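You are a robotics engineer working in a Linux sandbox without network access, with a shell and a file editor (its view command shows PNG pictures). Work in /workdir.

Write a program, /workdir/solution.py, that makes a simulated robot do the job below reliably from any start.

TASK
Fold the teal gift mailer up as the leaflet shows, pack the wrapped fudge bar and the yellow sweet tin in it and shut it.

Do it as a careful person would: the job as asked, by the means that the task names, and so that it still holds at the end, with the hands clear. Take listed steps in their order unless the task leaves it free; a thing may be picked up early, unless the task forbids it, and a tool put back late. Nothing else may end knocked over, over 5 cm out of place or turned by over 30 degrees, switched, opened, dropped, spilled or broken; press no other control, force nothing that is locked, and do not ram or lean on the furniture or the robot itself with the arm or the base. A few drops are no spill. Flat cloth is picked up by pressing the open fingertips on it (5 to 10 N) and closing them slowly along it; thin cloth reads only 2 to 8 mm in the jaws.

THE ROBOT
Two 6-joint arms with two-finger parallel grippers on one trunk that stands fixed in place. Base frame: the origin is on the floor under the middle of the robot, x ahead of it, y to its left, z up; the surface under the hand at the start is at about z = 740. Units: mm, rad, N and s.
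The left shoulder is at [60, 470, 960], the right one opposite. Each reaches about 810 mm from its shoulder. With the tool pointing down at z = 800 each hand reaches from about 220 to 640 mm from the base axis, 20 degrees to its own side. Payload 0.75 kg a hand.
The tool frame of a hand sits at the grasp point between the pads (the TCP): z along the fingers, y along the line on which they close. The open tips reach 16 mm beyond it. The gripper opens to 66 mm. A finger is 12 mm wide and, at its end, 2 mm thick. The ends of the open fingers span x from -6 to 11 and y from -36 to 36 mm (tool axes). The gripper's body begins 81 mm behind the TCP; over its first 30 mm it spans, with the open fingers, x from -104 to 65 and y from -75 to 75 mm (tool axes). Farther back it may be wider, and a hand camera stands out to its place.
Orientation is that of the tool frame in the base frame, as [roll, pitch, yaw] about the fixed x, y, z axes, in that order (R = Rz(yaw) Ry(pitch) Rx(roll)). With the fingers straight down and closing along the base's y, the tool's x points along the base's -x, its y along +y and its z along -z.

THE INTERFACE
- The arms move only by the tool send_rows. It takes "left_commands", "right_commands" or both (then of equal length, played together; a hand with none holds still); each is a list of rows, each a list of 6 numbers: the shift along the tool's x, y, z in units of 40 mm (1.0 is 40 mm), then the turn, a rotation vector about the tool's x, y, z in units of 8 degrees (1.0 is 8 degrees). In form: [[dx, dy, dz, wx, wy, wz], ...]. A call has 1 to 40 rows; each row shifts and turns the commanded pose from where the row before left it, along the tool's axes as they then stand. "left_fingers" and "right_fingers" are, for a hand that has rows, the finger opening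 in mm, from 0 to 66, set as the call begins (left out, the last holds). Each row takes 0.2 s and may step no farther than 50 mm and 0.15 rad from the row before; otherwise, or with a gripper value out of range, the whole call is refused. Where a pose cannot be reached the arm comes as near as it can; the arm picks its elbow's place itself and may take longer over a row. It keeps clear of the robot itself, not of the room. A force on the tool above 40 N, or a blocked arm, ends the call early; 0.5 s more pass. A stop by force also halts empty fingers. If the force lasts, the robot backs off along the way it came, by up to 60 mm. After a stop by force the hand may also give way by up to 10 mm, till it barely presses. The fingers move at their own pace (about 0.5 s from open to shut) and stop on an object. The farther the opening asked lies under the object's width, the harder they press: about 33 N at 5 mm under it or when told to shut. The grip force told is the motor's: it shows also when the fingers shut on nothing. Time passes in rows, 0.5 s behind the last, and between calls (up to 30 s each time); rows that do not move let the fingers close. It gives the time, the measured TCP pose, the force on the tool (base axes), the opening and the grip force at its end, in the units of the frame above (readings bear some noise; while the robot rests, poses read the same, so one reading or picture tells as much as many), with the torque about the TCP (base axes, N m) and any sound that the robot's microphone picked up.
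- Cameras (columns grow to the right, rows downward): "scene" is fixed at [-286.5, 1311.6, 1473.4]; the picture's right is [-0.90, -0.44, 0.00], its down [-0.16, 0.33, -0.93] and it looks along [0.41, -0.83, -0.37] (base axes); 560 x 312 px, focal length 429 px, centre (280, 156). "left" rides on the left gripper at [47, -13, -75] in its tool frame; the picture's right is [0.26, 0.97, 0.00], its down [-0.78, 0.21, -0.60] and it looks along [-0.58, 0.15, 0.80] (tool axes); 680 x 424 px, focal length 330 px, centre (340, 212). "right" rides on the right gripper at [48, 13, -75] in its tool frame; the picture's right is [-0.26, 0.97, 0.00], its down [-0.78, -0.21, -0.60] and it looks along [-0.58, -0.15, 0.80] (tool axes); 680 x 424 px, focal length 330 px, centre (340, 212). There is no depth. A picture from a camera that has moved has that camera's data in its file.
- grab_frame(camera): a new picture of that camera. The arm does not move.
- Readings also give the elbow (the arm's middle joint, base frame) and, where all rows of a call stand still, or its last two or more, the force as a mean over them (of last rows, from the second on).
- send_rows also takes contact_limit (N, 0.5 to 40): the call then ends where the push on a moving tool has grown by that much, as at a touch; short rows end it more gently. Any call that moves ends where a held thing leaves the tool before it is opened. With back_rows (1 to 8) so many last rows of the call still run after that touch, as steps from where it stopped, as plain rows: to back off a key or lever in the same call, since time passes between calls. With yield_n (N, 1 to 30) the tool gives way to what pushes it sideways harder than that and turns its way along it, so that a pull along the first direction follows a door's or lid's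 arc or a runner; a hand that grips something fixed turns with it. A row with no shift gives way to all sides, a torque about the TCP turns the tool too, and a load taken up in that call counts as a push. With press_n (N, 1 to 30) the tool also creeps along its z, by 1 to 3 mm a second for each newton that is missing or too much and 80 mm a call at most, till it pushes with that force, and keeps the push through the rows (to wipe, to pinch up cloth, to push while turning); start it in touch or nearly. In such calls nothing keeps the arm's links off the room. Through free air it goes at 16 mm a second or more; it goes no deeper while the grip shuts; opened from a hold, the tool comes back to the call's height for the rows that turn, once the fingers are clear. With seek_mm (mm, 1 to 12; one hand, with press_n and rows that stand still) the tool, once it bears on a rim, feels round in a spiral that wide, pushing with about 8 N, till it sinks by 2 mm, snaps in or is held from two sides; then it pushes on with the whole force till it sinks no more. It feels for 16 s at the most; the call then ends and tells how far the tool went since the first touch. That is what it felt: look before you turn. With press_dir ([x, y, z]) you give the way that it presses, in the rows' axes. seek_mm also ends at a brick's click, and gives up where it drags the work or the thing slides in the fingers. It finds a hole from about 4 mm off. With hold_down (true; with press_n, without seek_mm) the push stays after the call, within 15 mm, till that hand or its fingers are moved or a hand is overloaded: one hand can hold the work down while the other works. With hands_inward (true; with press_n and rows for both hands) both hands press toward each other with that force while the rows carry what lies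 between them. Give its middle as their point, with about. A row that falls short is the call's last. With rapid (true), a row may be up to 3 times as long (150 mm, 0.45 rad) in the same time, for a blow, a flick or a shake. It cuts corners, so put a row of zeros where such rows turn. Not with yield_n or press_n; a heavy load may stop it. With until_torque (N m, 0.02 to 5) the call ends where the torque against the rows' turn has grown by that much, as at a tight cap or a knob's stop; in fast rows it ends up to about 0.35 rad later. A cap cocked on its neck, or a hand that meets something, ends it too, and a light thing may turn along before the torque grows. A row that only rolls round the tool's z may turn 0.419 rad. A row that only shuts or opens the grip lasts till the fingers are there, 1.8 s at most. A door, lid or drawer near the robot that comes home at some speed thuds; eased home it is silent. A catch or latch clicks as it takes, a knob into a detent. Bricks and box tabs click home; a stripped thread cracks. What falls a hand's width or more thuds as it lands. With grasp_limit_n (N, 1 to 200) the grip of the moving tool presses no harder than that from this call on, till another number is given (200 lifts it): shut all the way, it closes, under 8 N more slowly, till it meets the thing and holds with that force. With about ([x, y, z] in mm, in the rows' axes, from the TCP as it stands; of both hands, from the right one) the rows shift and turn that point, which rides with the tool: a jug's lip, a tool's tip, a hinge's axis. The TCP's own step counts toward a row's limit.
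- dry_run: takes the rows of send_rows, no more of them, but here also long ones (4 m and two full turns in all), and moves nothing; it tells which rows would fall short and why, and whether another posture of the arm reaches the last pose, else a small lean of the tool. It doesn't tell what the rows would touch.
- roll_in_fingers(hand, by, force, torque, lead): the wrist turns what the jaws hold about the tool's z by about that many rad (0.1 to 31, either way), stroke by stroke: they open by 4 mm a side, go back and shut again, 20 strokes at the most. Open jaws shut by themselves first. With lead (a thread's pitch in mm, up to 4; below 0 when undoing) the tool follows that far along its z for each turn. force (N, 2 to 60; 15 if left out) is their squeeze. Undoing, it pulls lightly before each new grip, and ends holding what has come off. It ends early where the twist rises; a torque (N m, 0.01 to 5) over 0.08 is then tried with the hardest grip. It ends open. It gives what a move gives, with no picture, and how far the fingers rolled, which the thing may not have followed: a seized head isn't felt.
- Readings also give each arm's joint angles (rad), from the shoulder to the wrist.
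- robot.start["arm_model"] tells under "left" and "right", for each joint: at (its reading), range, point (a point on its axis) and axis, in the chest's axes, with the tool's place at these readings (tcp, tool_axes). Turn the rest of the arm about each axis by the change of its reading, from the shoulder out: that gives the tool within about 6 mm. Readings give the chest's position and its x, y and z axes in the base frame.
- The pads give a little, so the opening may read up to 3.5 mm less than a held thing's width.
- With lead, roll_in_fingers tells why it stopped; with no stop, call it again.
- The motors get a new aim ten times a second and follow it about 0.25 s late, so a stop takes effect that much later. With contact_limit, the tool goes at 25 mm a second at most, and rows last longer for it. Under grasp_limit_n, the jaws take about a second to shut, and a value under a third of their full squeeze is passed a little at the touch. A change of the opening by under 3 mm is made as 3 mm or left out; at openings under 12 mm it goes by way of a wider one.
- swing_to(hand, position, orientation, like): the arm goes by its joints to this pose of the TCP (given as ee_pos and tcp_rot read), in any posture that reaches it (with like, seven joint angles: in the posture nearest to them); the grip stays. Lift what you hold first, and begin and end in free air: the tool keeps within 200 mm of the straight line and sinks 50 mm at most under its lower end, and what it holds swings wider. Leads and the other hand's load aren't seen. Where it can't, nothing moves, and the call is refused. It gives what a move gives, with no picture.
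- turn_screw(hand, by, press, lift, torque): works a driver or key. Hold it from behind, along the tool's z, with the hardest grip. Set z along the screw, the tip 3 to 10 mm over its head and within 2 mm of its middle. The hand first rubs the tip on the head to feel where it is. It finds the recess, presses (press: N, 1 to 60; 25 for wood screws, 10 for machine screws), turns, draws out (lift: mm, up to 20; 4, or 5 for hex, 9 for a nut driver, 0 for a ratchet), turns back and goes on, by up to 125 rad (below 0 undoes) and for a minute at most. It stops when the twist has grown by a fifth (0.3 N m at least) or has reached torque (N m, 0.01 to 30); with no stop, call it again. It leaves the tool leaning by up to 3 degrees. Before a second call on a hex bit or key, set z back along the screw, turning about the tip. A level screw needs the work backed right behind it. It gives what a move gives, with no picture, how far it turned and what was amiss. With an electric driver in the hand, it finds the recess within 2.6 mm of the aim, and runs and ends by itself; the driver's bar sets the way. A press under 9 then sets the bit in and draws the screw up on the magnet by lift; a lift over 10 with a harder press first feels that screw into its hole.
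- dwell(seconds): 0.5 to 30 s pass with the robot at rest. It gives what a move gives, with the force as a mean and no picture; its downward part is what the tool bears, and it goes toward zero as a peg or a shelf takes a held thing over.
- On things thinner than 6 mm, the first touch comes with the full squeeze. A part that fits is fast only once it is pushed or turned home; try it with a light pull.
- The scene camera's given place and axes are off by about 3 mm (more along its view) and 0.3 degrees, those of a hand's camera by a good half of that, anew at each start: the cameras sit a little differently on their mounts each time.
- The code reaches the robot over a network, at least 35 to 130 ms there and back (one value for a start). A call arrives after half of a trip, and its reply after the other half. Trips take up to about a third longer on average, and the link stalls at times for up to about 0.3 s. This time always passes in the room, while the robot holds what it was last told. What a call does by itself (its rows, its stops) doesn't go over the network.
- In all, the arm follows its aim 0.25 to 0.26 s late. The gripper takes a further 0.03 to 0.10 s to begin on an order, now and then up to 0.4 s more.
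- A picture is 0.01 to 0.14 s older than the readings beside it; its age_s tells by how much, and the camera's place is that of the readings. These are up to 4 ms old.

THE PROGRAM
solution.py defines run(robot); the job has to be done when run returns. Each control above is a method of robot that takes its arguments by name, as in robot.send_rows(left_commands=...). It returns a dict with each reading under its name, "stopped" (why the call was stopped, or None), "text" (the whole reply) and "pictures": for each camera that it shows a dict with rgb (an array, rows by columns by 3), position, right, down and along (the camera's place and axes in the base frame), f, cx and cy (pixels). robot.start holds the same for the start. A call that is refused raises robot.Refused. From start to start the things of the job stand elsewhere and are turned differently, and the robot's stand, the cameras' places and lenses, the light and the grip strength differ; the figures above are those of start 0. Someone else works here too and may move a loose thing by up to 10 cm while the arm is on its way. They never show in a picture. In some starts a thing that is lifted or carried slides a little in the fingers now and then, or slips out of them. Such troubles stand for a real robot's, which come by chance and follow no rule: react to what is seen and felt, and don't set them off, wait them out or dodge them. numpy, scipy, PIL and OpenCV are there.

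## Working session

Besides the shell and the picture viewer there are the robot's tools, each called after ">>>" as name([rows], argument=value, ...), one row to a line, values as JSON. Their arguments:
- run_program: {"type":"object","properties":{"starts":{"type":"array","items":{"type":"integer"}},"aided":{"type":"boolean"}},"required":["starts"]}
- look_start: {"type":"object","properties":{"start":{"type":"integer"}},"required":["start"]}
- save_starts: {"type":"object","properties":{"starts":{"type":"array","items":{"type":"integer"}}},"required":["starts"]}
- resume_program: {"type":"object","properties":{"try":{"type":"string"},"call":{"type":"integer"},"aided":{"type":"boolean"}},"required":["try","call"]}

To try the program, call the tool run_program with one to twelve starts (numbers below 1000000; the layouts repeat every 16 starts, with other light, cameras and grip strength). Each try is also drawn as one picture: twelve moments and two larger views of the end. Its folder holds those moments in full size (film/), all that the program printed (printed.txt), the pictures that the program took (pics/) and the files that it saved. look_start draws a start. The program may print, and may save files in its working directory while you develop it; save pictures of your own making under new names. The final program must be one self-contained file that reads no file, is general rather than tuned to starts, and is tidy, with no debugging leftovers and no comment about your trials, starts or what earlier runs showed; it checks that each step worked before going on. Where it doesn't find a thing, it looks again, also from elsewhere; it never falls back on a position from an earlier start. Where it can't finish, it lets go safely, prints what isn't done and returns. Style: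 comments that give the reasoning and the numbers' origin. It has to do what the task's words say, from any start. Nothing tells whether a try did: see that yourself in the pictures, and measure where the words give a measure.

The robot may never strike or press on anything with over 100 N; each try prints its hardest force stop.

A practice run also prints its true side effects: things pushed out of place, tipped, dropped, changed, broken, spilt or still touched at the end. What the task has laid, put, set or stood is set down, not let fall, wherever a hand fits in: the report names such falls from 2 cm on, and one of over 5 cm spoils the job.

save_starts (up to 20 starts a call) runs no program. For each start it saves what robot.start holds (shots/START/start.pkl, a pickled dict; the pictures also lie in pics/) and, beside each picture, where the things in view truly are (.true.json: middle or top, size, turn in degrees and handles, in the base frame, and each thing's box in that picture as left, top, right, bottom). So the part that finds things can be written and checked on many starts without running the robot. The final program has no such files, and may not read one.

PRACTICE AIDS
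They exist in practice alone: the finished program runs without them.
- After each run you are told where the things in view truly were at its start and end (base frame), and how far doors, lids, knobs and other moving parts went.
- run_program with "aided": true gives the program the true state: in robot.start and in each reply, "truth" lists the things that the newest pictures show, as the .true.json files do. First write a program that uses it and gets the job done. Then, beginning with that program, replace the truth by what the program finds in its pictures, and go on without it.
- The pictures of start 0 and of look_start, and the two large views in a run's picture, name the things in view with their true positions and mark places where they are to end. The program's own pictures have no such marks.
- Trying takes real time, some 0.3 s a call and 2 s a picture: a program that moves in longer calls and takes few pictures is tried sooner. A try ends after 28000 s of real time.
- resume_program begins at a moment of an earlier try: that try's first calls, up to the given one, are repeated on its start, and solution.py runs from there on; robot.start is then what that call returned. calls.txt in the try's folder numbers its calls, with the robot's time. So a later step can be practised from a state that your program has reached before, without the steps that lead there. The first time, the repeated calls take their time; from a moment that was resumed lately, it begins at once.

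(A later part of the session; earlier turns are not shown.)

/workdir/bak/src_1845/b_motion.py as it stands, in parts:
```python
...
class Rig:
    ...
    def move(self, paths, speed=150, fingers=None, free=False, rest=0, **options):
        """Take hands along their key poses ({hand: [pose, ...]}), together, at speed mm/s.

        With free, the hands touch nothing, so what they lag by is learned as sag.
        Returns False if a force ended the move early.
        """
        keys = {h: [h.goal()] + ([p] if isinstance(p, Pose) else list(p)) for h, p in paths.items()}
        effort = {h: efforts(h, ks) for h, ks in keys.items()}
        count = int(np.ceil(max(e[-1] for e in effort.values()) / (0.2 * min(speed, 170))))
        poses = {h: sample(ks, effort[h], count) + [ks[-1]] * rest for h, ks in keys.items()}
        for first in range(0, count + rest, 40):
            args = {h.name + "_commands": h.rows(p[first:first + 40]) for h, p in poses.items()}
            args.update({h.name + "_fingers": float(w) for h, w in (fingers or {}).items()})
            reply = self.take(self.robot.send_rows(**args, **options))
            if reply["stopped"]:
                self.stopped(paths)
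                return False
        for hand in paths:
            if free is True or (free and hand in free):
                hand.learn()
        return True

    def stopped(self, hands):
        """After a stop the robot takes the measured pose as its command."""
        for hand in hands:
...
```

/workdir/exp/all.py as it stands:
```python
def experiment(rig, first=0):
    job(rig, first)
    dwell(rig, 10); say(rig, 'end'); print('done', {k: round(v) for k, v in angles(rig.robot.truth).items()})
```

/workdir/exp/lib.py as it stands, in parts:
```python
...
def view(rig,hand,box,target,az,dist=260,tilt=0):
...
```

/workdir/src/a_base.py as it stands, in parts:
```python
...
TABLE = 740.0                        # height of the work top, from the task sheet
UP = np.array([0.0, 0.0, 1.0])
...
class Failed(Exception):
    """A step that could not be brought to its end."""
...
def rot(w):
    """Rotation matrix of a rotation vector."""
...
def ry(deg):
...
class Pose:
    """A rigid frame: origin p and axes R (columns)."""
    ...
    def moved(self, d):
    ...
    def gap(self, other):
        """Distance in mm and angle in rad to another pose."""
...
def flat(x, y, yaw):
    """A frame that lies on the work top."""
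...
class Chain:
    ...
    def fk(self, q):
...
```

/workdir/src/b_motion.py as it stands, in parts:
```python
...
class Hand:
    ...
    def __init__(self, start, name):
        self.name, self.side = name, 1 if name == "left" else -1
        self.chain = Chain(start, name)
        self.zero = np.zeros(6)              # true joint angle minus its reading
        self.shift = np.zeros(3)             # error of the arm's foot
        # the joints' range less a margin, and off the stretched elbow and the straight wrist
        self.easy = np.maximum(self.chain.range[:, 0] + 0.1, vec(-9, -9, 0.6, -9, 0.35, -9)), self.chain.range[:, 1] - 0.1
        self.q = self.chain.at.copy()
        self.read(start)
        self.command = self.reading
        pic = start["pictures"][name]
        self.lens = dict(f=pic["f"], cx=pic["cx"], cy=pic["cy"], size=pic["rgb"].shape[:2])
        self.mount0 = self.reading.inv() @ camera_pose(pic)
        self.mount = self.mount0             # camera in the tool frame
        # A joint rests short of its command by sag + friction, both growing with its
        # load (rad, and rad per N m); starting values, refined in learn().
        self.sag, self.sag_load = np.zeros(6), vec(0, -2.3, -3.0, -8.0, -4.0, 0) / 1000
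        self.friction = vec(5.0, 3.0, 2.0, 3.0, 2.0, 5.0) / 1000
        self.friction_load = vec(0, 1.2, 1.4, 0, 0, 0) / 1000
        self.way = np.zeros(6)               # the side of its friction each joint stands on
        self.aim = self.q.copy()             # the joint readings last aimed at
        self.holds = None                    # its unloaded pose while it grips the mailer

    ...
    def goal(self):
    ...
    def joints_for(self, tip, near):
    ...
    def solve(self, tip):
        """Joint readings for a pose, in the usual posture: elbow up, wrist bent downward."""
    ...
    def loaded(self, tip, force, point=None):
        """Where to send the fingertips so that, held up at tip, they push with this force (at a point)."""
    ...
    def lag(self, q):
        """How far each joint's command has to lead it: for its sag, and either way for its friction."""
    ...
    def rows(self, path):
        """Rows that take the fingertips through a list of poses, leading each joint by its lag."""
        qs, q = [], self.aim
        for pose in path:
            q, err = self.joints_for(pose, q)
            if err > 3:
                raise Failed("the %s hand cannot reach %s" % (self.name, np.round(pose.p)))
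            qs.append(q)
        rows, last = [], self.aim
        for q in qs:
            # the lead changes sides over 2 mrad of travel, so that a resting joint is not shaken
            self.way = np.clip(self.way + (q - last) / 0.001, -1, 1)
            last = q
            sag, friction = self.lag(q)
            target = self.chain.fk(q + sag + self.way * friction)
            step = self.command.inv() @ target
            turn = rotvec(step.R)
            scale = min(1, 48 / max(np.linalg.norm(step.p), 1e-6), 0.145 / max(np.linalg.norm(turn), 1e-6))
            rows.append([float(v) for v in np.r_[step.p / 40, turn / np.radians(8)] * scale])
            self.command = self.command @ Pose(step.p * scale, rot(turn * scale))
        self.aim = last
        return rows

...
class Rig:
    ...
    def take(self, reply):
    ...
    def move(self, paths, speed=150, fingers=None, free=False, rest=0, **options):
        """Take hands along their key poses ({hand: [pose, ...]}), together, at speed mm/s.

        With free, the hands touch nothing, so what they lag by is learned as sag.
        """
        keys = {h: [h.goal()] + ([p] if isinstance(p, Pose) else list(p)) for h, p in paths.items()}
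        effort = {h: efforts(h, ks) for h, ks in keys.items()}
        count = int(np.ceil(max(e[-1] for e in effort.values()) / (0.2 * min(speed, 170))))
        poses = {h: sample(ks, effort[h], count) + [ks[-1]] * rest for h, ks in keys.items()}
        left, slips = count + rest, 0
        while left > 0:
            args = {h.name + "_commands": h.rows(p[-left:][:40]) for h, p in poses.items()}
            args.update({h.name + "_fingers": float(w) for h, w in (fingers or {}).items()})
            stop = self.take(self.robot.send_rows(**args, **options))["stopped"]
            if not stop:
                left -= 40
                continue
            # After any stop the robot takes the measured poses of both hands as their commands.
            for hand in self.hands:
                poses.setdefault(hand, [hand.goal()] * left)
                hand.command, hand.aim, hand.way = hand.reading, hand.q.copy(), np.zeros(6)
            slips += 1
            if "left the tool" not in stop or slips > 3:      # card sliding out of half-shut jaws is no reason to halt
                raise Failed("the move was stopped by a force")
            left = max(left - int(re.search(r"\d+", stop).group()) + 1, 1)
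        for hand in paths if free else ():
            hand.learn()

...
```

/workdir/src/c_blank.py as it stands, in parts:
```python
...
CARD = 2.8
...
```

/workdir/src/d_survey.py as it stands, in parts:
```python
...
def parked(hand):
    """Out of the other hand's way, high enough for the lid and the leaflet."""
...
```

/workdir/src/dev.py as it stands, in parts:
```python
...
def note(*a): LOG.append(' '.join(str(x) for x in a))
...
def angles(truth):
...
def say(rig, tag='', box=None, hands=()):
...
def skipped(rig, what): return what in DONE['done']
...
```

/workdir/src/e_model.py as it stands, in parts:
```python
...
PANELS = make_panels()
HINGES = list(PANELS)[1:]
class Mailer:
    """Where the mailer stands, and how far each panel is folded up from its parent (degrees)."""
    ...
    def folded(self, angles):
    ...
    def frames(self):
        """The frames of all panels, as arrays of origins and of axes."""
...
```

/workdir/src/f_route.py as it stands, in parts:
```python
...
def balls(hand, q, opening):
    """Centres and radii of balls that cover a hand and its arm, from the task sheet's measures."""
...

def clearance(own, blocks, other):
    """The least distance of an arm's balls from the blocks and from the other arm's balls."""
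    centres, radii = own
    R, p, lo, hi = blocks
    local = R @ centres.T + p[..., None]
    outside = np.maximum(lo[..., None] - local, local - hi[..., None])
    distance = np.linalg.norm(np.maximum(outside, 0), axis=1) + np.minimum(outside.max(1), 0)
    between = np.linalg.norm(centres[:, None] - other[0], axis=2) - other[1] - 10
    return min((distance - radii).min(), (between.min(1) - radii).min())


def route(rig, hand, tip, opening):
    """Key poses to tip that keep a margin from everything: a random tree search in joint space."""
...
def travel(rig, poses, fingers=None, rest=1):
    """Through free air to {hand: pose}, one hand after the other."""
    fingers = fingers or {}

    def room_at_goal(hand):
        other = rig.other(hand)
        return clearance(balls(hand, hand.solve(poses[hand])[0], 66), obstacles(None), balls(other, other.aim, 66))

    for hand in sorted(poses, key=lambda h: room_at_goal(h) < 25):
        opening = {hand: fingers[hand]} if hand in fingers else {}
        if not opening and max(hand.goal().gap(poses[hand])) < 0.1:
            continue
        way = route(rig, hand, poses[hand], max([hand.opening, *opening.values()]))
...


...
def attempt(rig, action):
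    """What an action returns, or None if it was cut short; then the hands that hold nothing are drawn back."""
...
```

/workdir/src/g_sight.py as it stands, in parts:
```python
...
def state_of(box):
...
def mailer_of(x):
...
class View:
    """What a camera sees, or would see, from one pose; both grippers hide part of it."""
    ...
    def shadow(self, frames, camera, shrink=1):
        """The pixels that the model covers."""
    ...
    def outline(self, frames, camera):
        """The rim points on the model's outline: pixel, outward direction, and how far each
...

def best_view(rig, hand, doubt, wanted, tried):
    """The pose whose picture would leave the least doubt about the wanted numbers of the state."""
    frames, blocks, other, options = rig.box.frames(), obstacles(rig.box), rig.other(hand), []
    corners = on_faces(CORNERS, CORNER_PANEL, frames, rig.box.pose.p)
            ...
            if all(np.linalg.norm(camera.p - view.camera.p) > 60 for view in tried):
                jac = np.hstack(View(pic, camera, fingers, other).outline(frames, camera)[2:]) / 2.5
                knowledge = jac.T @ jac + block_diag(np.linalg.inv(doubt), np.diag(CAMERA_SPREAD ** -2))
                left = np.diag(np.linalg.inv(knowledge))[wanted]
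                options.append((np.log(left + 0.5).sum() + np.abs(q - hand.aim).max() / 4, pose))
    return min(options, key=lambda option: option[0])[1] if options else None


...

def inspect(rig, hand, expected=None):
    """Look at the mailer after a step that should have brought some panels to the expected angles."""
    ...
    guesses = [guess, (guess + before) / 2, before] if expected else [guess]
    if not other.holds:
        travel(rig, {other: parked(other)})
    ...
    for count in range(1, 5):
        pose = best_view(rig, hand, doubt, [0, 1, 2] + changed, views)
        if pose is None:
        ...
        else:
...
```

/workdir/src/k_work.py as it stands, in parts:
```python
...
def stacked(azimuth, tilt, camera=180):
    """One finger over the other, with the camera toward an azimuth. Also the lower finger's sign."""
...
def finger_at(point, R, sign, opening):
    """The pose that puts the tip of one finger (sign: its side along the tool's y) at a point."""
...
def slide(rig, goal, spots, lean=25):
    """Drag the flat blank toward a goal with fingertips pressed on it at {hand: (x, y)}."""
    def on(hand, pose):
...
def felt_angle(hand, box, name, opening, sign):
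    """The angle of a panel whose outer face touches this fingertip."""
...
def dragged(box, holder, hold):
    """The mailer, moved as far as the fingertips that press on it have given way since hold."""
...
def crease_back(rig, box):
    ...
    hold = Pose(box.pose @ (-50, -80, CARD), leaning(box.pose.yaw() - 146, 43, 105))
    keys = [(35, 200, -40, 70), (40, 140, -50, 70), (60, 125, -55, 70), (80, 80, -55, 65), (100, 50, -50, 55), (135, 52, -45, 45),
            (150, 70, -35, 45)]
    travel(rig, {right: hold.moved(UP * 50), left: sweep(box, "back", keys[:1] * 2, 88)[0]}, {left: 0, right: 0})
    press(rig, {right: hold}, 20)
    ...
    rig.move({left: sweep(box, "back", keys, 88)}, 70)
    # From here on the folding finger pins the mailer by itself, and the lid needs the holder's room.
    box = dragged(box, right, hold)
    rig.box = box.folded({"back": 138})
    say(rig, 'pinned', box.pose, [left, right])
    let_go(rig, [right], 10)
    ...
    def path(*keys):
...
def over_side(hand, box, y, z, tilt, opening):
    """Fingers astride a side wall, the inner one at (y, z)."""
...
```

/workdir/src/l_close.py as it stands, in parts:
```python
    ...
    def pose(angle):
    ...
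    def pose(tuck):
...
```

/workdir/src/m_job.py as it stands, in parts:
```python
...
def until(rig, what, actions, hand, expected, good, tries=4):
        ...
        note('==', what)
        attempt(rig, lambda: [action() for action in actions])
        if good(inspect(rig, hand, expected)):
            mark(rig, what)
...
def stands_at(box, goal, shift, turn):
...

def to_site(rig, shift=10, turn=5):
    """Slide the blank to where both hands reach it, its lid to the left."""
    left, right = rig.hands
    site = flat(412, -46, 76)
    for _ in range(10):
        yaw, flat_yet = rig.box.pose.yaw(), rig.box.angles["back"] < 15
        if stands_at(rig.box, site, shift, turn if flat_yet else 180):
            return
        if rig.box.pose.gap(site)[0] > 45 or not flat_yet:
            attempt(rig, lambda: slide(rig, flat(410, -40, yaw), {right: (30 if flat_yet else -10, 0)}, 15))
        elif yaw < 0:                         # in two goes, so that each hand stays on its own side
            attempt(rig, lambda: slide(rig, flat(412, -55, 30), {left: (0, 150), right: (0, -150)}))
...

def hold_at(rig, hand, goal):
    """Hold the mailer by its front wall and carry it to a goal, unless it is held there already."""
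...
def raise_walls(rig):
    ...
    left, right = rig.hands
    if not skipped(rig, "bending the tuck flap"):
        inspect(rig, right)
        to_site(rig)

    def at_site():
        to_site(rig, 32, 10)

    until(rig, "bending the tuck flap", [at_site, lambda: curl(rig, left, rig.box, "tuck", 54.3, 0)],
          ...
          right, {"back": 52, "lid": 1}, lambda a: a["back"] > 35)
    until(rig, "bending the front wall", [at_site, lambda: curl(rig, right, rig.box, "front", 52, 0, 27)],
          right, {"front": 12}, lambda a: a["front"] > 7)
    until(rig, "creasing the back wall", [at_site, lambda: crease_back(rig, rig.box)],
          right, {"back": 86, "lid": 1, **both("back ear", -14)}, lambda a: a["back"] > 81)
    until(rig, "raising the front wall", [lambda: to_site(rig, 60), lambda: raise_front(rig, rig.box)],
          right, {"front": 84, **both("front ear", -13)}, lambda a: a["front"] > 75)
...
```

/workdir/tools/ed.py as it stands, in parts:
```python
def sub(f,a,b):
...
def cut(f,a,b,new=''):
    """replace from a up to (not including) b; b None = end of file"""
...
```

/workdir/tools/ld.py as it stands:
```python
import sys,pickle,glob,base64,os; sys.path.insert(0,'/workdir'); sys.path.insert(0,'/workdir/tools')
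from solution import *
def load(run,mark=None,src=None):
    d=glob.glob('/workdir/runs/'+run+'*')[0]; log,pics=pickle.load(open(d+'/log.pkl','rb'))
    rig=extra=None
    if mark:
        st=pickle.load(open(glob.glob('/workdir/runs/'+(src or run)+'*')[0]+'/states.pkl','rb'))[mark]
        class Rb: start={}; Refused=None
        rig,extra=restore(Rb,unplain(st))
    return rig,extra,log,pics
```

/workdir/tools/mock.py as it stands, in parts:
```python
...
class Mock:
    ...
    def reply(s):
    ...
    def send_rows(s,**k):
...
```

```bash
cd /workdir && cat runs/06[01]*/log.txt | grep -a "^==" | sort | uniq -c; for d in runs/06[01]*; do echo $d; sed -n '/== bending the front/,/mark bending the front/p' $d/log.txt | grep -a "curled\|free\|TROUBLE" | cut -c1-120; done; cat tools/mock.py | head -80
```

```text
     23 == bending the front wall
     20 == bending the tuck flap
     20 == creasing the back wall
     18 == folding the left back ear
     15 == folding the left front ear
     15 == folding the right back ear
     15 == folding the right front ear
      9 == folding the tuck flap
      9 == folding the wings
      9 == locking the left wall
     29 == locking the right wall
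      9 == opening the lid
     18 == raising the back wall
     20 == raising the front wall
      9 == raising the left wall
     14 == raising the right wall
      9 == shutting the lid
     15 == standing the back wall
      4 == taking the lid
runs/060_start0
173 curled 52.6 51.4 r[-74  -1  16] e[ 7 -8 24] | FW 31 | 416,-66,74
176 free r[-70   1  67] e[ 0  0 -3] | FW 10 BW 50 | 419,-59,75
runs/060_start13
128 curled 55.2 53.6 r[-73  -2  16] e[ 8 -9 25] | FW 32 | 409,-62,73
131 free r[-63  -3  69] e[ 2 -1 -1] | FW 11 BW 48 | 413,-54,74
runs/060_start15
151 curled 55.8 53.9 r[-72  -1  17] e[ 9 -8 26] | FW 33 | 415,-58,72
154 free r[-68  -1  70] e[1 0 0] | FW 11 BW 49 | 419,-49,72
runs/060_start3
142 curled 54.1 52.3 r[-73  -3  16] e[  7 -10  24] | FW 32 | 406,-62,75
145 free r[-68  -4  69] e[ 1 -1 -2] | FW 11 BW 48 | 411,-52,74
runs/060_start5
134 curled 58.0 55.2 r[-68  -1  17] e[13 -9 26] | FW 33 | 416,-58,74
137 free r[-66  -2  74] e[ 3 -1  2] | FW 12 BW 48 | 419,-49,75
runs/060_start8
137 curled 55.5 50.9 r[-75  -1  15] e[ 6 -8 25] | FW 31 | 420,-51,73
140 free r[-73  -1  71] e[-1  0  1] | FW 10 BW 50 | 423,-43,73
runs/061_start0
148 curled 52.5 51.2 r[-72  -1  15] e[ 9 -8 25] | FW 31 | 420,-46,74
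151 free r[-68  -3  68] e[ 1 -1 -2] | FW 10 BW 48 | 424,-37,74
runs/061_start1
152 curled 54.2 45.2 r[-70  -1  15] e[11 -8 25] | FW 3 | 418,-51,72
155 free r[-66  -2  68] e[ 2  0 -2] | BW 47 | 423,-41,72
164 curled 54.1 52.3 r[-72  -2  17] e[ 8 -8 26] | FW 34 | 424,-40,72
167 free r[-66  -6  68] e[ 3 -2 -2] | FW 12 | 429,-31,72
runs/061_start10
146 curled 55.8 45.5 r[-69   0  14] e[12 -8 24] | FW 4 | 427,-53,72
149 free r[-64  -3  69] e[2 0 0] | BW 50 | 432,-45,72
TROUBLE the right hand cannot reach [ 396. -114.  729.]
TROUBLE the right hand cannot reach [ 403. -102.  742.]
runs/061_start11
142 curled 52.4 46.5 r[-71   0  14] e[10 -8 24] |  | 420,-52,74
145 free r[-66  -4  72] e[ 2 -1  1] | BW 50 | 424,-45,74
154 curled 52.2 49.2 r[-73  -1  15] e[ 8 -9 26] | FW 29 | 424,-44,74
158 free r[-70  -6  73] e[-1 -3  1] | FW 9 | 427,-38,75
runs/061_start12
133 curled 53.2 51.6 r[-75  -1  15] e[ 7 -8 24] | FW 31 | 410,-57,72
136 free r[-70  -6  66] e[-1 -2 -4] | FW 10 BW 50 | 413,-50,72
runs/061_start14
146 curled 53.9 52.1 r[-72  -1  16] e[ 9 -7 26] | FW 31 | 422,-46,71
149 free r[-70  -2  68] e[ 0 -1 -1] | FW 10 BW 48 | 425,-38,72
runs/061_start2
136 curled 54.7 45.5 r[-70  -2  14] e[10 -9 23] | FW 8 | 421,-59,75
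139 free r[-65  -5  70] e[ 2 -2 -1] | BW 50 | 425,-49,76
runs/061_start4
147 curled 52.1 46.8 r[-70  -1  15] e[10 -8 25] |  | 425,-45,75
150 free r[-70   0  70] e[0 1 0] | BW 50 | 428,-38,74
158 curled 54.8 52.5 r[-71  -2  16] e[10 -9 27] | FW 31 | 430,-35,74
161 free r[-63  -3  73] e[ 2  0 -1] | FW 10 BW 48 | 433,-27,74
runs/061_start6
154 curled 54.7 52.5 r[-72  -1  16] e[ 9 -8 26] | FW 31 | 423,-48,73
157 free r[-63  -6  68] e[ 3 -2 -1] | FW 10 BW 50 | 426,-40,73
runs/061_start7
157 curled 53.2 51.7 r[-72  -2  15] e[ 9 -9 25] | FW 31 | 413,-47,74
160 free r[-69  -7  70] e[ 0 -4 -1] | FW 10 BW 49 | 417,-39,74
runs/061_start8
136 curled 56.2 51.3 r[-73  -1  16] e[ 8 -7 26] | FW 31 | 422,-42,72
139 free r[-58  -2  73] e[5 0 1] | FW 10 BW 49 | 425,-38,72
runs/061_start9
138 curled 53.9 50.3 r[-73  -1  16] e[ 9 -8 25] | FW 30 | 416,-50,73
141 free r[-67  -2  67] e[ 0  0 -3] | FW 11 BW 49 | 420,-42,73
"""kinematic dry run of solution.py: reach, joint limits, clearance of hands from table, platform and each other"""
import sys,pickle,json,os,io,contextlib; sys.path.insert(0,'/workdir')
import numpy as np, solution as S
from solution import *
from scipy.spatial import cKDTree
def boxpts(x,y,z,st=8):
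    g=np.stack(np.meshgrid(*[np.linspace(a,b,max(2,int((b-a)/st)+1)) for a,b in (x,y,z)],indexing='ij'),-1)
    m=np.ones(g.shape[:3],bool); m[1:-1,1:-1,1:-1]=False; return g[m]
def hand_points(side,opening):
    P={}
    f=[]
    for sg in (1,-1):
        c=finger_corners(sg,opening).reshape(3,4,3)
        for a,b in ((0,1),(1,2)):
            for u in np.linspace(0,1,12):
                q=c[a]*(1-u)+c[b]*u
                for v in np.linspace(0,1,5):
                    for w in (0,.5,1): f.append((q[0]*(1-v)+q[2]*v)*(1-w)+(q[1]*(1-v)+q[3]*v)*w)
    P['fingers']=np.array(f)
    P['rail']=np.vstack([boxpts((-30,22),(-75,75),(-112,-81)),boxpts((-25,25),(-opening/2-27,opening/2+27),(-85,-66)),boxpts((-30,25),(-35,35),(-180,-112))])
    P['d405']=np.vstack([boxpts((-104,-58),(-22,22),(-135,-84)),boxpts((-60,-30),(-15,15),(-135,-105))])
    P['cam']=np.vstack([boxpts((42,65),(-side*13-12,-side*13+12),(-98,-74)),boxpts((20,45),(-side*13-4,-side*13+4),(-96,-86))])
    P['wrist']=boxpts((-25,25),(-25,25),(-235,-180))
    return P
class Mock:
    Refused=Exception
    def __init__(s,start):
        s.start=start; s.ch={h:Chain(start,h) for h in ('left','right')}; s.q={h:s.ch[h].at.copy() for h in s.ch}; s.cmd={h:s.ch[h].tool for h in s.ch}; s.op={h:66 for h in s.ch}; s.t=0; s.n=0; s.hands=None; s.trace=[]
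    def reply(s):
        r=dict(stopped=None,text='',t=s.t)
        for h in s.ch:
            T=s.ch[h].fk(s.q[h]); r.update({h+'_ee_pos':T.p,h+'_tcp_rot':Rotation.from_matrix(T.R).as_euler('xyz'),h+'_joint angles':np.insert(s.q[h],2,0),h+'_opening':s.op[h],h+'_ft_force':[0,0,0],h+'_grip_force':0})
        return r
    def send_rows(s,**k):
        s.n+=1; cnt=max(len(k.get(h+'_commands',[])) for h in s.ch); warn={}
        for i in range(cnt):
            pts={}; body={}
            for h in s.ch:
                s.op[h]=k.get(h+'_fingers',s.op[h])
                if h+'_commands' in k:
                    r=np.array(k[h+'_commands'][i]); s.cmd[h]=s.cmd[h]@Pose(r[:3]*40,rot(r[3:]*np.radians(8))); q,e=s.ch[h].ik(s.cmd[h],s.q[h])
                    if e>2: warn[h+' short']=round(e)
                    if np.abs(q-s.q[h]).max()>.45: warn[h+' jump']=round(np.abs(q-s.q[h]).max(),2)
                    if abs(q[4])<.15: warn[h+' singular']=round(q[4],2)
                    if q[2]<.55: warn[h+' stretched']=min(warn.get(h+' stretched',9),round(q[2],2))
                    lim=np.minimum(q-s.ch[h].range[:,0],s.ch[h].range[:,1]-q)
                    if lim.min()<.06: warn[h+' limit%d'%lim.argmin()]=min(warn.get(h+' limit%d'%lim.argmin(),9),round(lim.min(),2))
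                    s.q[h]=q
                H=getattr(s.hands,h) if s.hands else None
                T=H.tool(s.q[h]) if H else s.ch[h].fk(s.q[h]); P=hand_points(1 if h=='left' else -1,s.op[h]); L=s.ch[h].links(s.q[h])[1]
                W={a:T@b for a,b in P.items()}; W['fore']=(np.linspace(L[2],L[4],20)[:,None]+np.vstack([np.eye(3),-np.eye(3)])*25).reshape(-1,3)
                for a,p in W.items():
                    if a!='fingers' and p[:,2].min()<TABLE+8: warn[h+' '+a+' table']=min(warn.get(h+' '+a+' table',99),round(p[:,2].min()-TABLE))
                    d=np.maximum(p[:,0]-190,np.maximum(p[:,2]-855,770-p[:,2])).min()
                    if d<10: warn[h+' '+a+' platform']=min(warn.get(h+' '+a+' platform',99),round(d))
                    for nm,d in (('sill',np.maximum.reduce([680-p[:,0],225-p[:,1],p[:,2]-885]).min()),('wall',(745-p[:,0]).min()),('leaflet',np.maximum.reduce([(400+.6*(p[:,2]-740)-p[:,0])*.86,p[:,1]+305,p[:,2]-1030]).min())):
                        if d<10: warn[h+' '+a+' '+nm]=min(warn.get(h+' '+a+' '+nm,99),round(d))
                body[h]=np.vstack([v for a,v in W.items() if a!='fingers'])
                pts[h]=np.vstack(list(W.values()))
            if s.hands and s.hands.box and os.environ.get('BOX'):
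                for h in s.ch:
                    if h+'_commands' not in k: continue
                    for n in PANELS:
                        o=PANELS[n][3]; loc=s.hands.box.frame(n).inv()@body[h]; near=loc[(np.abs(loc[:,2]-1.4)<12)&(loc[:,:2]>o.min(0)[:2]-12).all(1)&(loc[:,:2]<o.max(0)[:2]+12).all(1)]
                        for p in near:
                            d=np.hypot(max(0,-cv2.pointPolygonTest(o[:,:2].astype('f4'),(float(p[0]),float(p[1])),True)),p[2]-1.4)
                            if d<12: warn[h,n]=min(warn.get((h,n),99),round(d))
            d=cKDTree(pts['left']).query(pts['right'],distance_upper_bound=40)[0].min()
            if d<15: warn['hands']=min(warn.get('hands',99),round(d))
            s.t+=.2
        s.t+=.55
        if warn: print('   !! call',s.n,warn)
        return s.reply()
    def dwell(s,seconds): s.n+=1; s.t+=seconds; return s.reply()
    def grab_frame(s,camera):
        s.n+=1; pic=dict(s.start['pictures'][camera])
        if camera!='scene':
            h=getattr(s.hands,camera); c=s.ch[camera].fk(s.q[camera])@h.mount0; pic.update(position=c.p,right=c.R[:,0],down=c.R[:,1],along=c.R[:,2])
        return dict(stopped=None,text='',pictures={camera:pic})
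def loaded(s,tip,force,point=None):
```

```bash
cd /workdir && cat > /tmp/a.py <<'E'
import sys; sys.path.insert(0,'/workdir/tools')
from ld import *
for s in '10','8':
  rig,_,log,_=load('061_start'+s,'raising the back wall')
  hand=rig.right
  def poses(box,angle=27,name='front',length=52,weight=22,camera=180):
    _, _, out, _ = PANELS[name]
    out = box.pose.R @ out
    azimuth = np.degrees(np.arctan2(out[1], out[0]))
    span = min(length + 7, 66)
    edge = box.pose @ (Mailer(flat(0, 0, 0)).on(name, length - 2, 0) - UP * TABLE)
    foot = edge - out * span + UP * CARD
    R, outer = stacked(azimuth, -angle, camera)
    p=finger_at(foot, R, -outer, span); hand.aim=hand.solve(p)[0]
    return hand.solve(hand.loaded(p, -UP * weight, foot))
  print(hand.chain.range.T)
  for yaw in 66,72,78,84:
    for x in 400,415,430:
        print(yaw,x,[ (y,)+tuple((lambda q,e:(round(float(q[2]),2),round(float(q[3]),2),round(float(q[4]),2),round(e)))(*poses(Mailer(flat(x,y,yaw))))) for y in (-75,-60,-45,-30)])
E
python3 /tmp/a.py | sed 's/np.int64//g'
```

```text
[[-3.1 -1.8  0.  -3.1 -1.8 -3.1]
 [ 3.1  1.2  3.1  3.1  2.2  3.1]]
66 400 [(-75, 1.1, -0.08, 1.56, 0), (-60, 1.01, -0.07, 1.61, 0), (-45, 0.9, -0.07, 1.66, 0), (-30, 0.78, -0.06, 1.73, 0)]
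66 415 [(-75, 1.02, -0.09, 1.6, 0), (-60, 0.92, -0.08, 1.65, 0), (-45, 0.8, -0.08, 1.71, 0), (-30, 0.65, -0.07, 1.79, 2)]
66 430 [(-75, 0.94, -0.1, 1.64, 0), (-60, 0.82, -0.09, 1.7, 0), (-45, 0.68, -0.09, 1.77, 0), (-30, 0.49, -0.08, 1.87, 23)]
72 400 [(-75, 1.11, -0.12, 1.54, 0), (-60, 1.02, -0.11, 1.59, 0), (-45, 0.91, -0.11, 1.65, 0), (-30, 0.78, -0.1, 1.72, 0)]
72 415 [(-75, 1.03, -0.13, 1.58, 0), (-60, 0.93, -0.12, 1.63, 0), (-45, 0.81, -0.12, 1.7, 0), (-30, 0.66, -0.11, 1.77, 0)]
72 430 [(-75, 0.94, -0.14, 1.62, 0), (-60, 0.83, -0.13, 1.68, 0), (-45, 0.69, -0.13, 1.75, 0), (-30, 0.5, -0.12, 1.85, 23)]
78 400 [(-75, 1.11, -0.16, 1.52, 0), (-60, 1.02, -0.15, 1.57, 0), (-45, 0.92, -0.15, 1.63, 0), (-30, 0.79, -0.14, 1.7, 0)]
78 415 [(-75, 1.04, -0.17, 1.56, 0), (-60, 0.94, -0.16, 1.61, 0), (-45, 0.82, -0.16, 1.67, 0), (-30, 0.67, -0.15, 1.75, 0)]
78 430 [(-75, 0.95, -0.18, 1.6, 0), (-60, 0.84, -0.17, 1.66, 0), (-45, 0.7, -0.16, 1.73, 0), (-30, 0.52, -0.16, 1.83, 23)]
84 400 [(-75, 1.12, -0.2, 1.5, 0), (-60, 1.03, -0.19, 1.55, 0), (-45, 0.93, -0.18, 1.6, 0), (-30, 0.8, -0.18, 1.67, 0)]
84 415 [(-75, 1.05, -0.2, 1.53, 0), (-60, 0.95, -0.2, 1.59, 0), (-45, 0.83, -0.19, 1.65, 0), (-30, 0.69, -0.19, 1.72, 0)]
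84 430 [(-75, 0.96, -0.21, 1.57, 0), (-60, 0.85, -0.21, 1.63, 0), (-45, 0.72, -0.2, 1.7, 0), (-30, 0.54, -0.2, 1.79, 24)]
[[-3.1 -1.8  0.  -3.1 -1.8 -3.1]
 [ 3.1  1.2  3.1  3.1  2.2  3.1]]
66 400 [(-75, 1.08, -0.14, 1.52, 0), (-60, 0.99, -0.13, 1.57, 0), (-45, 0.88, -0.13, 1.63, 0), (-30, 0.75, -0.12, 1.7, 0)]
66 415 [(-75, 1.0, -0.15, 1.56, 0), (-60, 0.9, -0.14, 1.61, 0), (-45, 0.78, -0.14, 1.68, 0), (-30, 0.61, -0.13, 1.76, 12)]
66 430 [(-75, 0.91, -0.16, 1.6, 0), (-60, 0.8, -0.15, 1.66, 0), (-45, 0.65, -0.14, 1.74, 3), (-30, 0.44, -0.14, 1.84, 22)]
72 400 [(-75, 1.09, -0.18, 1.5, 0), (-60, 0.99, -0.17, 1.55, 0), (-45, 0.88, -0.17, 1.61, 0), (-30, 0.75, -0.16, 1.68, 0)]
72 415 [(-75, 1.01, -0.19, 1.54, 0), (-60, 0.91, -0.18, 1.59, 0), (-45, 0.78, -0.18, 1.66, 0), (-30, 0.62, -0.17, 1.74, 10)]
72 430 [(-75, 0.92, -0.2, 1.58, 0), (-60, 0.8, -0.19, 1.64, 0), (-45, 0.66, -0.18, 1.72, 0), (-30, 0.46, -0.18, 1.82, 23)]
78 400 [(-75, 1.1, -0.22, 1.48, 0), (-60, 1.0, -0.21, 1.53, 0), (-45, 0.89, -0.21, 1.59, 0), (-30, 0.76, -0.2, 1.66, 0)]
78 415 [(-75, 1.02, -0.23, 1.52, 0), (-60, 0.92, -0.22, 1.57, 0), (-45, 0.79, -0.21, 1.64, 0), (-30, 0.64, -0.21, 1.72, 6)]
78 430 [(-75, 0.93, -0.23, 1.56, 0), (-60, 0.82, -0.23, 1.62, 0), (-45, 0.67, -0.22, 1.7, 0), (-30, 0.47, -0.22, 1.8, 23)]
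84 400 [(-75, 1.1, -0.26, 1.46, 0), (-60, 1.01, -0.25, 1.51, 0), (-45, 0.9, -0.24, 1.57, 0), (-30, 0.77, -0.24, 1.63, 0)]
84 415 [(-75, 1.03, -0.26, 1.49, 0), (-60, 0.93, -0.26, 1.55, 0), (-45, 0.81, -0.25, 1.61, 0), (-30, 0.65, -0.25, 1.69, 2)]
84 430 [(-75, 0.94, -0.27, 1.53, 0), (-60, 0.83, -0.26, 1.59, 0), (-45, 0.69, -0.26, 1.66, 0), (-30, 0.49, -0.26, 1.76, 23)]
```

```bash
cd /workdir && cat > /tmp/a.py <<'E'
import sys; sys.path.insert(0,'/workdir/tools')
from ld import *
np.set_printoptions(precision=2)
rig,_,log,_=load('061_start0','raising the right wall')
for hand,box in (rig.right,Mailer(flat(390,0,0))),(rig.left,Mailer(flat(400,-20,0))):
  for keys in (((190, 80, 15), (140, 96, 19), (100, 104, 24), (70, 100, 26), (48, 84, 28), (42, 68, 28),(42,46,15),(50,30,0)),((130, 85, 55), (100, 86, 50), (72, 90, 45), (52, 84, 40), (44, 68, 30))):
    q=hand.solve(over_side(hand,box,*keys[0],55))[0]
    for k in keys:
        q,e=hand.joints_for(over_side(hand,box,*k,55),q); print(hand.name,k,q,round(e),hand.solve(over_side(hand,box,*k,55))[0])
E
python3 /tmp/a.py | sed 's/np.int64//g'
```

```text
right (190, 80, 15) [ 0.58  0.29  2.06  0.29  0.53 -2.8 ] 0 [ 0.58  0.29  2.06  0.29  0.53 -2.8 ]
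right (140, 96, 19) [ 0.66  0.32  1.97  0.35  0.54 -2.75] 0 [ 0.66  0.32  1.97  0.35  0.54 -2.75]
right (100, 104, 24) [ 0.71  0.36  1.9   0.46  0.52 -2.79] 0 [ 0.71  0.36  1.9   0.46  0.52 -2.79]
right (70, 100, 26) [ 0.76  0.42  1.84  0.49  0.5  -2.77] 0 [ 0.76  0.42  1.84  0.49  0.5  -2.77]
right (48, 84, 28) [ 0.78  0.49  1.8   0.57  0.44 -2.82] 0 [ 0.78  0.49  1.8   0.57  0.44 -2.82]
right (42, 68, 28) [ 0.79  0.53  1.79  0.6   0.41 -2.85] 0 [ 0.79  0.53  1.79  0.6   0.41 -2.85]
right (42, 46, 15) [ 0.86  0.61  1.63  0.14  0.59 -2.4 ] 0 [ 0.86  0.61  1.63  0.14  0.59 -2.4 ]
right (50, 30, 0) [ 0.92  0.71  1.44 -0.11  0.89 -2.19] 0 [ 0.92  0.71  1.44 -0.11  0.89 -2.19]
right (130, 85, 55) [0.46 0.5  2.17 1.82 0.73 2.  ] 0 [0.46 0.5  2.17 1.82 0.73 2.  ]
right (100, 86, 50) [0.56 0.48 2.1  1.74 0.59 2.17] 0 [0.56 0.48 2.1  1.74 0.59 2.17]
right (72, 90, 45) [0.65 0.47 2.01 1.55 0.47 2.44] 0 [0.65 0.47 2.01 1.55 0.47 2.44]
right (52, 84, 40) [0.72 0.49 1.92 1.29 0.4  2.74] 0 [0.72 0.49 1.92 1.29 0.4  2.74]
right (44, 68, 30) [0.78 0.53 1.81 0.72 0.39 3.01] 60 [ 0.78  0.53  1.81  0.72  0.39 -2.97]
left (190, 80, 15) [ 0.61  0.34  1.97  0.27  0.58 -2.67] 0 [ 0.61  0.34  1.97  0.27  0.58 -2.67]
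left (140, 96, 19) [ 0.68  0.37  1.87  0.32  0.6  -2.62] 0 [ 0.68  0.37  1.87  0.32  0.6  -2.62]
left (100, 104, 24) [ 0.73  0.41  1.8   0.42  0.57 -2.65] 0 [ 0.73  0.41  1.8   0.42  0.57 -2.65]
left (70, 100, 26) [ 0.77  0.47  1.74  0.45  0.55 -2.64] 0 [ 0.77  0.47  1.74  0.45  0.55 -2.64]
left (48, 84, 28) [ 0.79  0.54  1.69  0.52  0.5  -2.67] 0 [ 0.79  0.54  1.69  0.52  0.5  -2.67]
left (42, 68, 28) [ 0.8   0.59  1.68  0.54  0.47 -2.69] 0 [ 0.8   0.59  1.68  0.54  0.47 -2.69]
left (42, 46, 15) [ 0.86  0.67  1.52  0.13  0.67 -2.3 ] 0 [ 0.86  0.67  1.52  0.13  0.67 -2.3 ]
left (50, 30, 0) [ 0.92  0.78  1.31 -0.11  0.97 -2.11] 0 [ 0.92  0.78  1.31 -0.11  0.97 -2.11]
left (130, 85, 55) [0.49 0.54 2.09 1.82 0.73 2.14] 0 [0.49 0.54 2.09 1.82 0.73 2.14]
left (100, 86, 50) [0.59 0.52 2.01 1.71 0.59 2.32] 0 [0.59 0.52 2.01 1.71 0.59 2.32]
left (72, 90, 45) [0.67 0.52 1.92 1.49 0.48 2.61] 0 [0.67 0.52 1.92 1.49 0.48 2.61]
left (52, 84, 40) [0.73 0.54 1.82 1.2  0.43 2.93] 0 [0.73 0.54 1.82 1.2  0.43 2.93]
left (44, 68, 30) [0.79 0.58 1.71 0.65 0.44 3.09] 78 [ 0.79  0.58  1.71  0.65  0.45 -2.8 ]
```

```bash
cd /workdir && mkdir -p bak/061 && cp -r src bak/061/ && cat > /tmp/e.py <<'E'
import sys; sys.path.insert(0,'/workdir/tools'); from ed import *
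# --- resync after a row that falls short
sub('b_motion','''        rows, last = [], self.aim
        for q in qs:''','''        rows, last, self.sent = [], self.aim, []
        for q in qs:''')
sub('b_motion','''            self.command = self.command @ Pose(step.p * scale, rot(turn * scale))
''','''            self.command = self.command @ Pose(step.p * scale, rot(turn * scale))
            self.sent.append((self.command, q))
''')
sub('b_motion','''        self.holds = None                    # its''','''        self.sent = []                       # command and aim after each row of the last call
        self.holds = None                    # its''')
sub('b_motion','''            stop = self.take(self.robot.send_rows(**args, **options))["stopped"]
            if not stop:
''','''            reply = self.take(self.robot.send_rows(**args, **options))
            stop, short = reply["stopped"], re.search(r"(\\w+) hand out of reach.*?row (\\d+)", reply["text"])
            if short and not stop:
                # That row was the call's last, and the hand's command is where it got to.
                for hand in poses:
                    hand.command, hand.aim = hand.sent[int(short[2]) - 1]
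                    if hand.name == short[1]:
                        hand.command, hand.aim = hand.chain.fk(hand.q + hand.lag(hand.q)[0]), hand.q.copy()
                raise Failed("the %s hand fell short" % short[1])
            if not stop:
''')
# --- order of travel
sub('f_route','''    between = np.linalg.norm(centres[:, None] - other[0], axis=2) - other[1] - 10
    return min((distance - radii).min(), (between.min(1) - radii).min())
''','''    return min((distance - radii).min(), apart(own, other) - 10)
''')
sub('f_route','''def clearance(own, blocks, other):''','''def apart(own, other):
    """The least distance between two arms' balls."""
    return (np.linalg.norm(own[0][:, None] - other[0], axis=2) - own[1][:, None] - other[1]).min()


def clearance(own, blocks, other):''')
cut('f_route','    def room_at_goal(hand):','        opening = {hand: fingers','''    def blocked(hand):
        other = rig.other(hand)
        return apart(balls(hand, hand.solve(poses[hand])[0], 66), balls(other, other.aim, 66)) < 40

    order = sorted(poses, key=blocked)
    first = rig.other(order[0])
    if blocked(order[0]) and not first.holds:
        rig.move({first: route(rig, first, parked(first), first.opening)}, 170, free=True)
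    for hand in order:
''')
# --- crease
cut('k_work','    keys = [(35, 200, -40, 70), (40, 140','    travel(rig, {right: hold.moved(UP * 50), left: sweep','''    keys = [(35, 200, -40, 70), (40, 140, -50, 70), (60, 125, -55, 70), (80, 80, -55, 65), (100, 72, -40, 55), (138, 72, -35, 45)]
''')
sub('k_work','''    # From here on the folding finger pins''','''    pin, lower = left.goal(), stacked(88, 45)[1]
    for force in (7, 11, 15):
        say(rig, 'felt %.0f' % felt_angle(left, dragged(box, right, hold), "back", 0, lower), box.pose, [left, right])
        if felt_angle(left, dragged(box, right, hold), "back", 0, lower) > 137:
            break
        rig.move({left: left.loaded(pin, -UP * force)}, 40, rest=1)
    # From here on the folding finger pins''')
sub('k_work','''say(rig, 'pinned', box.pose, [left, right])''','''say(rig, 'pinned %.0f' % felt_angle(left, box, "back", 0, lower), box.pose, [left, right])''')
sub('m_job','''lambda a: a["back"] > 81)''','''lambda a: a["back"] > 83.5)''')
# --- sites
cut('m_job','def to_site(','def hold_at(','''def to_site(rig, site, shift=10, turn=5):
    """Slide the blank to a site where both hands reach it, unless it is within so many mm and degrees of it."""
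    left, right = rig.hands
    for _ in range(10):
        yaw, flat_yet = rig.box.pose.yaw(), rig.box.angles["back"] < 15
        if stands_at(rig.box, site, shift, turn if flat_yet else 180):
            return
        if rig.box.pose.gap(site)[0] > 45 or not flat_yet:
            attempt(rig, lambda: slide(rig, flat(*site.p[:2], yaw), {right: (30 if flat_yet else -10, 0)}, 15))
        elif yaw < 0:                         # in two goes, so that each hand stays on its own side
            attempt(rig, lambda: slide(rig, flat(412, -55, 30), {left: (0, 150), right: (0, -150)}))
        else:
            attempt(rig, lambda: slide(rig, site, {left: (90, 110), right: (-90, -110)}))
        inspect(rig, right)
    raise Failed("the blank could not be brought to its place")


''')
sub('m_job','''    if not skipped(rig, "bending the tuck flap"):
        inspect(rig, right)
        to_site(rig)

    def at_site():
        to_site(rig, 32, 10)
''','''    site = flat(412, -46, 76)
    if not skipped(rig, "bending the tuck flap"):
        inspect(rig, right)
        to_site(rig, site)

    def at_site():
        to_site(rig, site, 32, 10)
''')
sub('m_job','''"bending the front wall", [at_site, ''','''"bending the front wall", [lambda: to_site(rig, flat(404, -60, 76), 27), ''')
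sub('m_job','''[lambda: to_site(rig, 60), ''','''[lambda: to_site(rig, site, 60), ''')
sub('m_job','''        attempt(rig, lambda: [action() for action in actions])
        if good(inspect(rig, hand, expected)):''','''        ended = attempt(rig, lambda: [action() for action in actions])
        if good(inspect(rig, hand, expected, likely=bool(ended))):''')
# --- telling views
sub('g_sight','''def best_view(rig, hand, doubt, wanted, tried):
    """The pose whose picture would leave the least doubt about the wanted numbers of the state."""
''','''def best_view(rig, hand, doubt, wanted, rival, tried):
    """The pose whose picture would leave the least doubt about the wanted numbers of the state.

    Card in front of card shows no outline, so it must also tell the model from a rival state.
    """
''')
sub('g_sight','''                jac = np.hstack(View(pic, camera, fingers, other).outline(frames, camera)[2:]) / 2.5
''','''                view = View(pic, camera, fingers, other)
                jac = np.hstack(view.outline(frames, camera)[2:]) / 2.5
''')
sub('g_sight','''                options.append((np.log(left + 0.5).sum() + np.abs(q - hand.aim).max() / 4, pose))
    return min(options, key=lambda option: option[0])[1] if options else None
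''','''                telling = 16 * ((view.shadow(frames, camera, 4) != view.shadow(rival, camera, 4)) & (view.hidden[::4, ::4] == 0)).sum()
                options.append((np.log(left + 0.5).sum() + np.abs(q - hand.aim).max() / 4 - min(telling, 1500) / 300, pose, telling))
    if options: note('   telling', min(options, key=lambda option: option[0])[2], max(o[2] for o in options))
    return min(options, key=lambda option: option[0])[1] if options else None
''')
cut('g_sight','def inspect(','    if not other.holds:','''def inspect(rig, hand, expected=None, likely=True):
    """Look at the mailer after a step that should have brought some panels to the expected angles."""
    expected, other = expected or {}, rig.other(hand)
    before, after = state_of(rig.box), state_of(rig.box.folded(expected))
    changed = [3 + HINGES.index(name) for name in expected]
    spread = np.r_[15, 15, 8, np.where(np.abs(after[3:]) < 0.5, 0.3, 3)]
    spread[changed] = 15
    guesses = [after, (after + before) / 2, before][::1 if likely else -1] if expected else [after]
    rig.box = mailer_of(guesses[0])
''')
sub('g_sight','[0, 1, 2] + changed, views)','[0, 1, 2] + changed, mailer_of(guesses[-1]).frames(), views)')
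E
python3 /tmp/e.py; cat src/d_survey.py | sed -n 1,60p; cat tools/ed.py; sed -n 80,140p tools/mock.py
```

```text
# ---------------------------------------------------------------- finding the blank, calibrating the arms

AIRSPACE = (250, -270, 860), (450, 330, 1050)     # for looking round: clear of the robot's platform and the leaflet


def parked(hand):
    """Out of the other hand's way, high enough for the lid and the leaflet."""
    return Pose((300, hand.side * 300 - 80, 1030), DOWN)


def viewpoint(hand, target, R, distance):
    """The fingertip pose with axes R whose camera looks at target from so far."""
    camera = target - R @ hand.mount.R[:, 2] * distance
    return Pose(camera + R @ (TIP - hand.mount.p), R)


def overlook(hand, target, distance, yaw=0):
    """The steepest view of target that the arm reaches."""
    for pitch in range(30, -41, -10):
        pose = viewpoint(hand, target, rz(yaw) @ ry(pitch) @ DOWN, distance)
        pose.p = np.clip(pose.p, *AIRSPACE)
        if hand.reaches(pose):
            break
    return pose


def find_blank(rig):
    """A first idea of where the blank lies: the scene camera tells the right hand where to look."""
    scene = rig.robot.start["pictures"]["scene"]
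    guess, _ = search_blank(scene, camera_pose(scene))
    spots = [vec(380, y, TABLE) for y in (-150, 0, -280)]      # a sweep over the table, if that fails
    for spot in ([guess @ (40, 0, 0)] if guess else []) + spots:
        pose = overlook(rig.right, spot, 370)
        travel(rig, {rig.left: parked(rig.left), rig.right: pose}, rest=2)
        pic = rig.look(rig.right)
        found, score = search_blank(pic, rig.right.camera(pic["q"]))
        if score < 5 and card_and_wood(pic)[0].sum() > 25000:     # half of the blank, at this distance
            return found
    raise Failed("the mailer was not found")


def plan_views(hand, target, count):
    """Joint angles of the views of target that together tell the most about the arm's errors."""
    options = []
    for yaw in range(-105, 106, 30):
        for pitch in (-25, 0, 25, 50):
            for roll in (-40, -15, 15, 40):
                R = rz(yaw) @ ry(pitch) @ rx(roll) @ DOWN
                pose = viewpoint(hand, target, R, 270)
                pose.p = np.clip(pose.p, *AIRSPACE)
                camera = Pose(pose @ -TIP, R) @ hand.mount
                sight = (target - camera.p) @ camera.R
                if sight[2] < 0.95 * np.linalg.norm(sight) or unit(target - camera.p)[2] > -0.62:
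                    continue
                q = hand.solve(pose)[0]
                wrist = hand.chain.links(q)[1][4]
                if hand.reaches(pose) and abs(q[3]) < 1.7 and abs(q[5]) < 2.6 and wrist[2] > 950:
                    options.append((q, view_jacobian(hand, q, target)))
def sub(f,a,b):
    f='/workdir/src/'+f+'.py'; s=open(f).read(); assert s.count(a)==1,(f,a,s.count(a)); open(f,'w').write(s.replace(a,b))
def cut(f,a,b,new=''):
    """replace from a up to (not including) b; b None = end of file"""
    f='/workdir/src/'+f+'.py'; s=open(f).read(); assert s.count(a)==1,(f,a,s.count(a)); i=s.index(a); j=s.index(b,i+1) if b else len(s); open(f,'w').write(s[:i]+new+s[j:])
def loaded(s,tip,force,point=None):
    q=s.joints_for(tip,s.aim)[0]; _,points,axes=s.chain.links(q+s.zero)
    q=q+np.cross(axes,(tip.p if point is None else point)-s.shift-points)@force/1000/STIFFNESS
    lim=np.minimum(q-s.chain.range[:,0],s.chain.range[:,1]-q)
    if lim.min()<.05: print('\n   !! loaded',s.name,'limit',lim.argmin(),round(lim.min(),1),sys._getframe(1).f_code.co_name)
    return tip
def main(n):
    st=pickle.load(open(f'/workdir/shots/{n}/start.pkl','rb')); m=Mock(st)
    t=[t for t in json.load(open(f'/workdir/shots/{n}/pics/000_scene.true.json'))['things'] if t['name']=='teal gift mailer'][0]
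    S.survey=lambda rig: flat(*t['centre'][:2],t['yaw']+90)
    S.locate_flat=lambda rig,hand,guess: (rig.look(hand),guess)[1]
    T={w:[flat(*t['centre'][:2],t['yaw']) for t in json.load(open(f'/workdir/shots/{n}/pics/000_scene.true.json'))['things'] if w in t['name']][0] for w in THINGS}
    def spot(rig,hand):
        rig.things.update({**T,**rig.things}); return {k:Pose(v.p,rz((v.yaw()+90)%180-90)) for k,v in rig.things.items()}
    S.spot_things=spot; S.holding=lambda h,n: True; S.grips_card=lambda h: True; S.fit_mailer=lambda v,g,s: (0,g[0],np.eye(19))
    S.MOCK=True; S.Hand.loaded=loaded
    if S.STATE:
        import base64; rig,extra=restore(m,unplain(pickle.loads(base64.b64decode(S.STATE)))); m.n=rig.robot.n
        for h in rig.hands: m.q[h.name]=h.aim.copy(); m.cmd[h.name]=h.command=h.chain.fk(h.aim); m.op[h.name]=h.opening; h.q=h.aim.copy()
    else: rig,extra=Rig(Spy(m)),{}
    for h in rig.hands: h.sag*=0;h.sag_load*=0;h.friction*=0;h.friction_load*=0
    m.hands=rig; rig.robot.rig=rig
    S.say=lambda rig,tag='',*a,**k: print(rig.robot.n,tag,end='; ')
    S.note=lambda *a: print(*a)
    S.experiment(rig,**extra); print('\nmock time %.0f s, %d calls'%(m.t,m.n))
if __name__=='__main__': main(int(sys.argv[1]))
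```

```bash
cd /workdir && ./build.py exp/all.py && cat > /tmp/a.py <<'E'
import sys; sys.path.insert(0,'/workdir/tools')
from ld import *
np.set_printoptions(precision=2)
rig,_,log,_=load('061_start0','raising the right wall')
def over(hand, box, y, z, tilt, opening, pitch, yaw):
    R, outer = stacked(box.pose.yaw() + hand.side * (90+yaw), tilt, 0)
    return finger_at(box.pose @ (-2, hand.side * y, z), R @ ry(pitch), -outer, opening)
for hand,box in (rig.right,Mailer(flat(390,0,0))),:
  for pitch in (-10,7,20):
   for yaw in (-20,-10,0,10,20):
    out=[]
    for k in (110,82,36),(60,82,36),(38,72,30):
        q,e=hand.solve(over(hand,box,*k,66,pitch,yaw)); out.append(q[3:])
    print(pitch,yaw,*out)
E
python3 /tmp/a.py
```

```text
-10 -20 [0.73 1.1  2.81] [0.74 1.11 2.92] [0.62 1.11 3.01]
-10 -10 [0.82 0.96 2.87] [0.81 0.95 2.99] [ 0.68  0.96 -3.09]
-10 0 [0.91 0.82 2.92] [0.9  0.8  3.01] [ 0.73  0.82 -3.01]
-10 10 [1.02 0.67 2.97] [ 0.99  0.65 -3.09] [ 0.77  0.67 -2.89]
-10 20 [1.15 0.53 3.01] [ 1.09  0.49 -3.09] [ 0.79  0.53 -2.75]
7 -20 [0.96 0.71 2.6 ] [0.93 0.69 2.74] [0.73 0.66 2.97]
7 -10 [1.08 0.57 2.65] [1.02 0.54 2.81] [ 0.75  0.53 -3.09]
7 0 [1.21 0.42 2.7 ] [1.11 0.39 2.9 ] [ 0.71  0.39 -2.96]
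7 10 [1.37 0.28 2.73] [1.17 0.24 3.01] [ 0.57  0.28 -2.63]
7 20 [1.59 0.13 2.7 ] [ 1.09  0.09 -2.99] [ 0.21  0.21 -2.09]
20 -20 [1.39 0.46 2.22] [1.32 0.41 2.39] [0.99 0.33 2.74]
20 -10 [1.64 0.32 2.15] [1.54 0.26 2.36] [0.93 0.19 2.98]
20 0 [2.07 0.19 1.93] [1.94 0.11 2.14] [ 0.38  0.07 -2.56]
20 10 [-0.22 -0.18 -1.86] [ 0.43 -0.11 -2.43] [-0.77  0.11 -1.22]
20 20 [-2.32  0.16  0.45] [-1.76  0.17 -0.04] [-1.01  0.25 -0.8 ]
```

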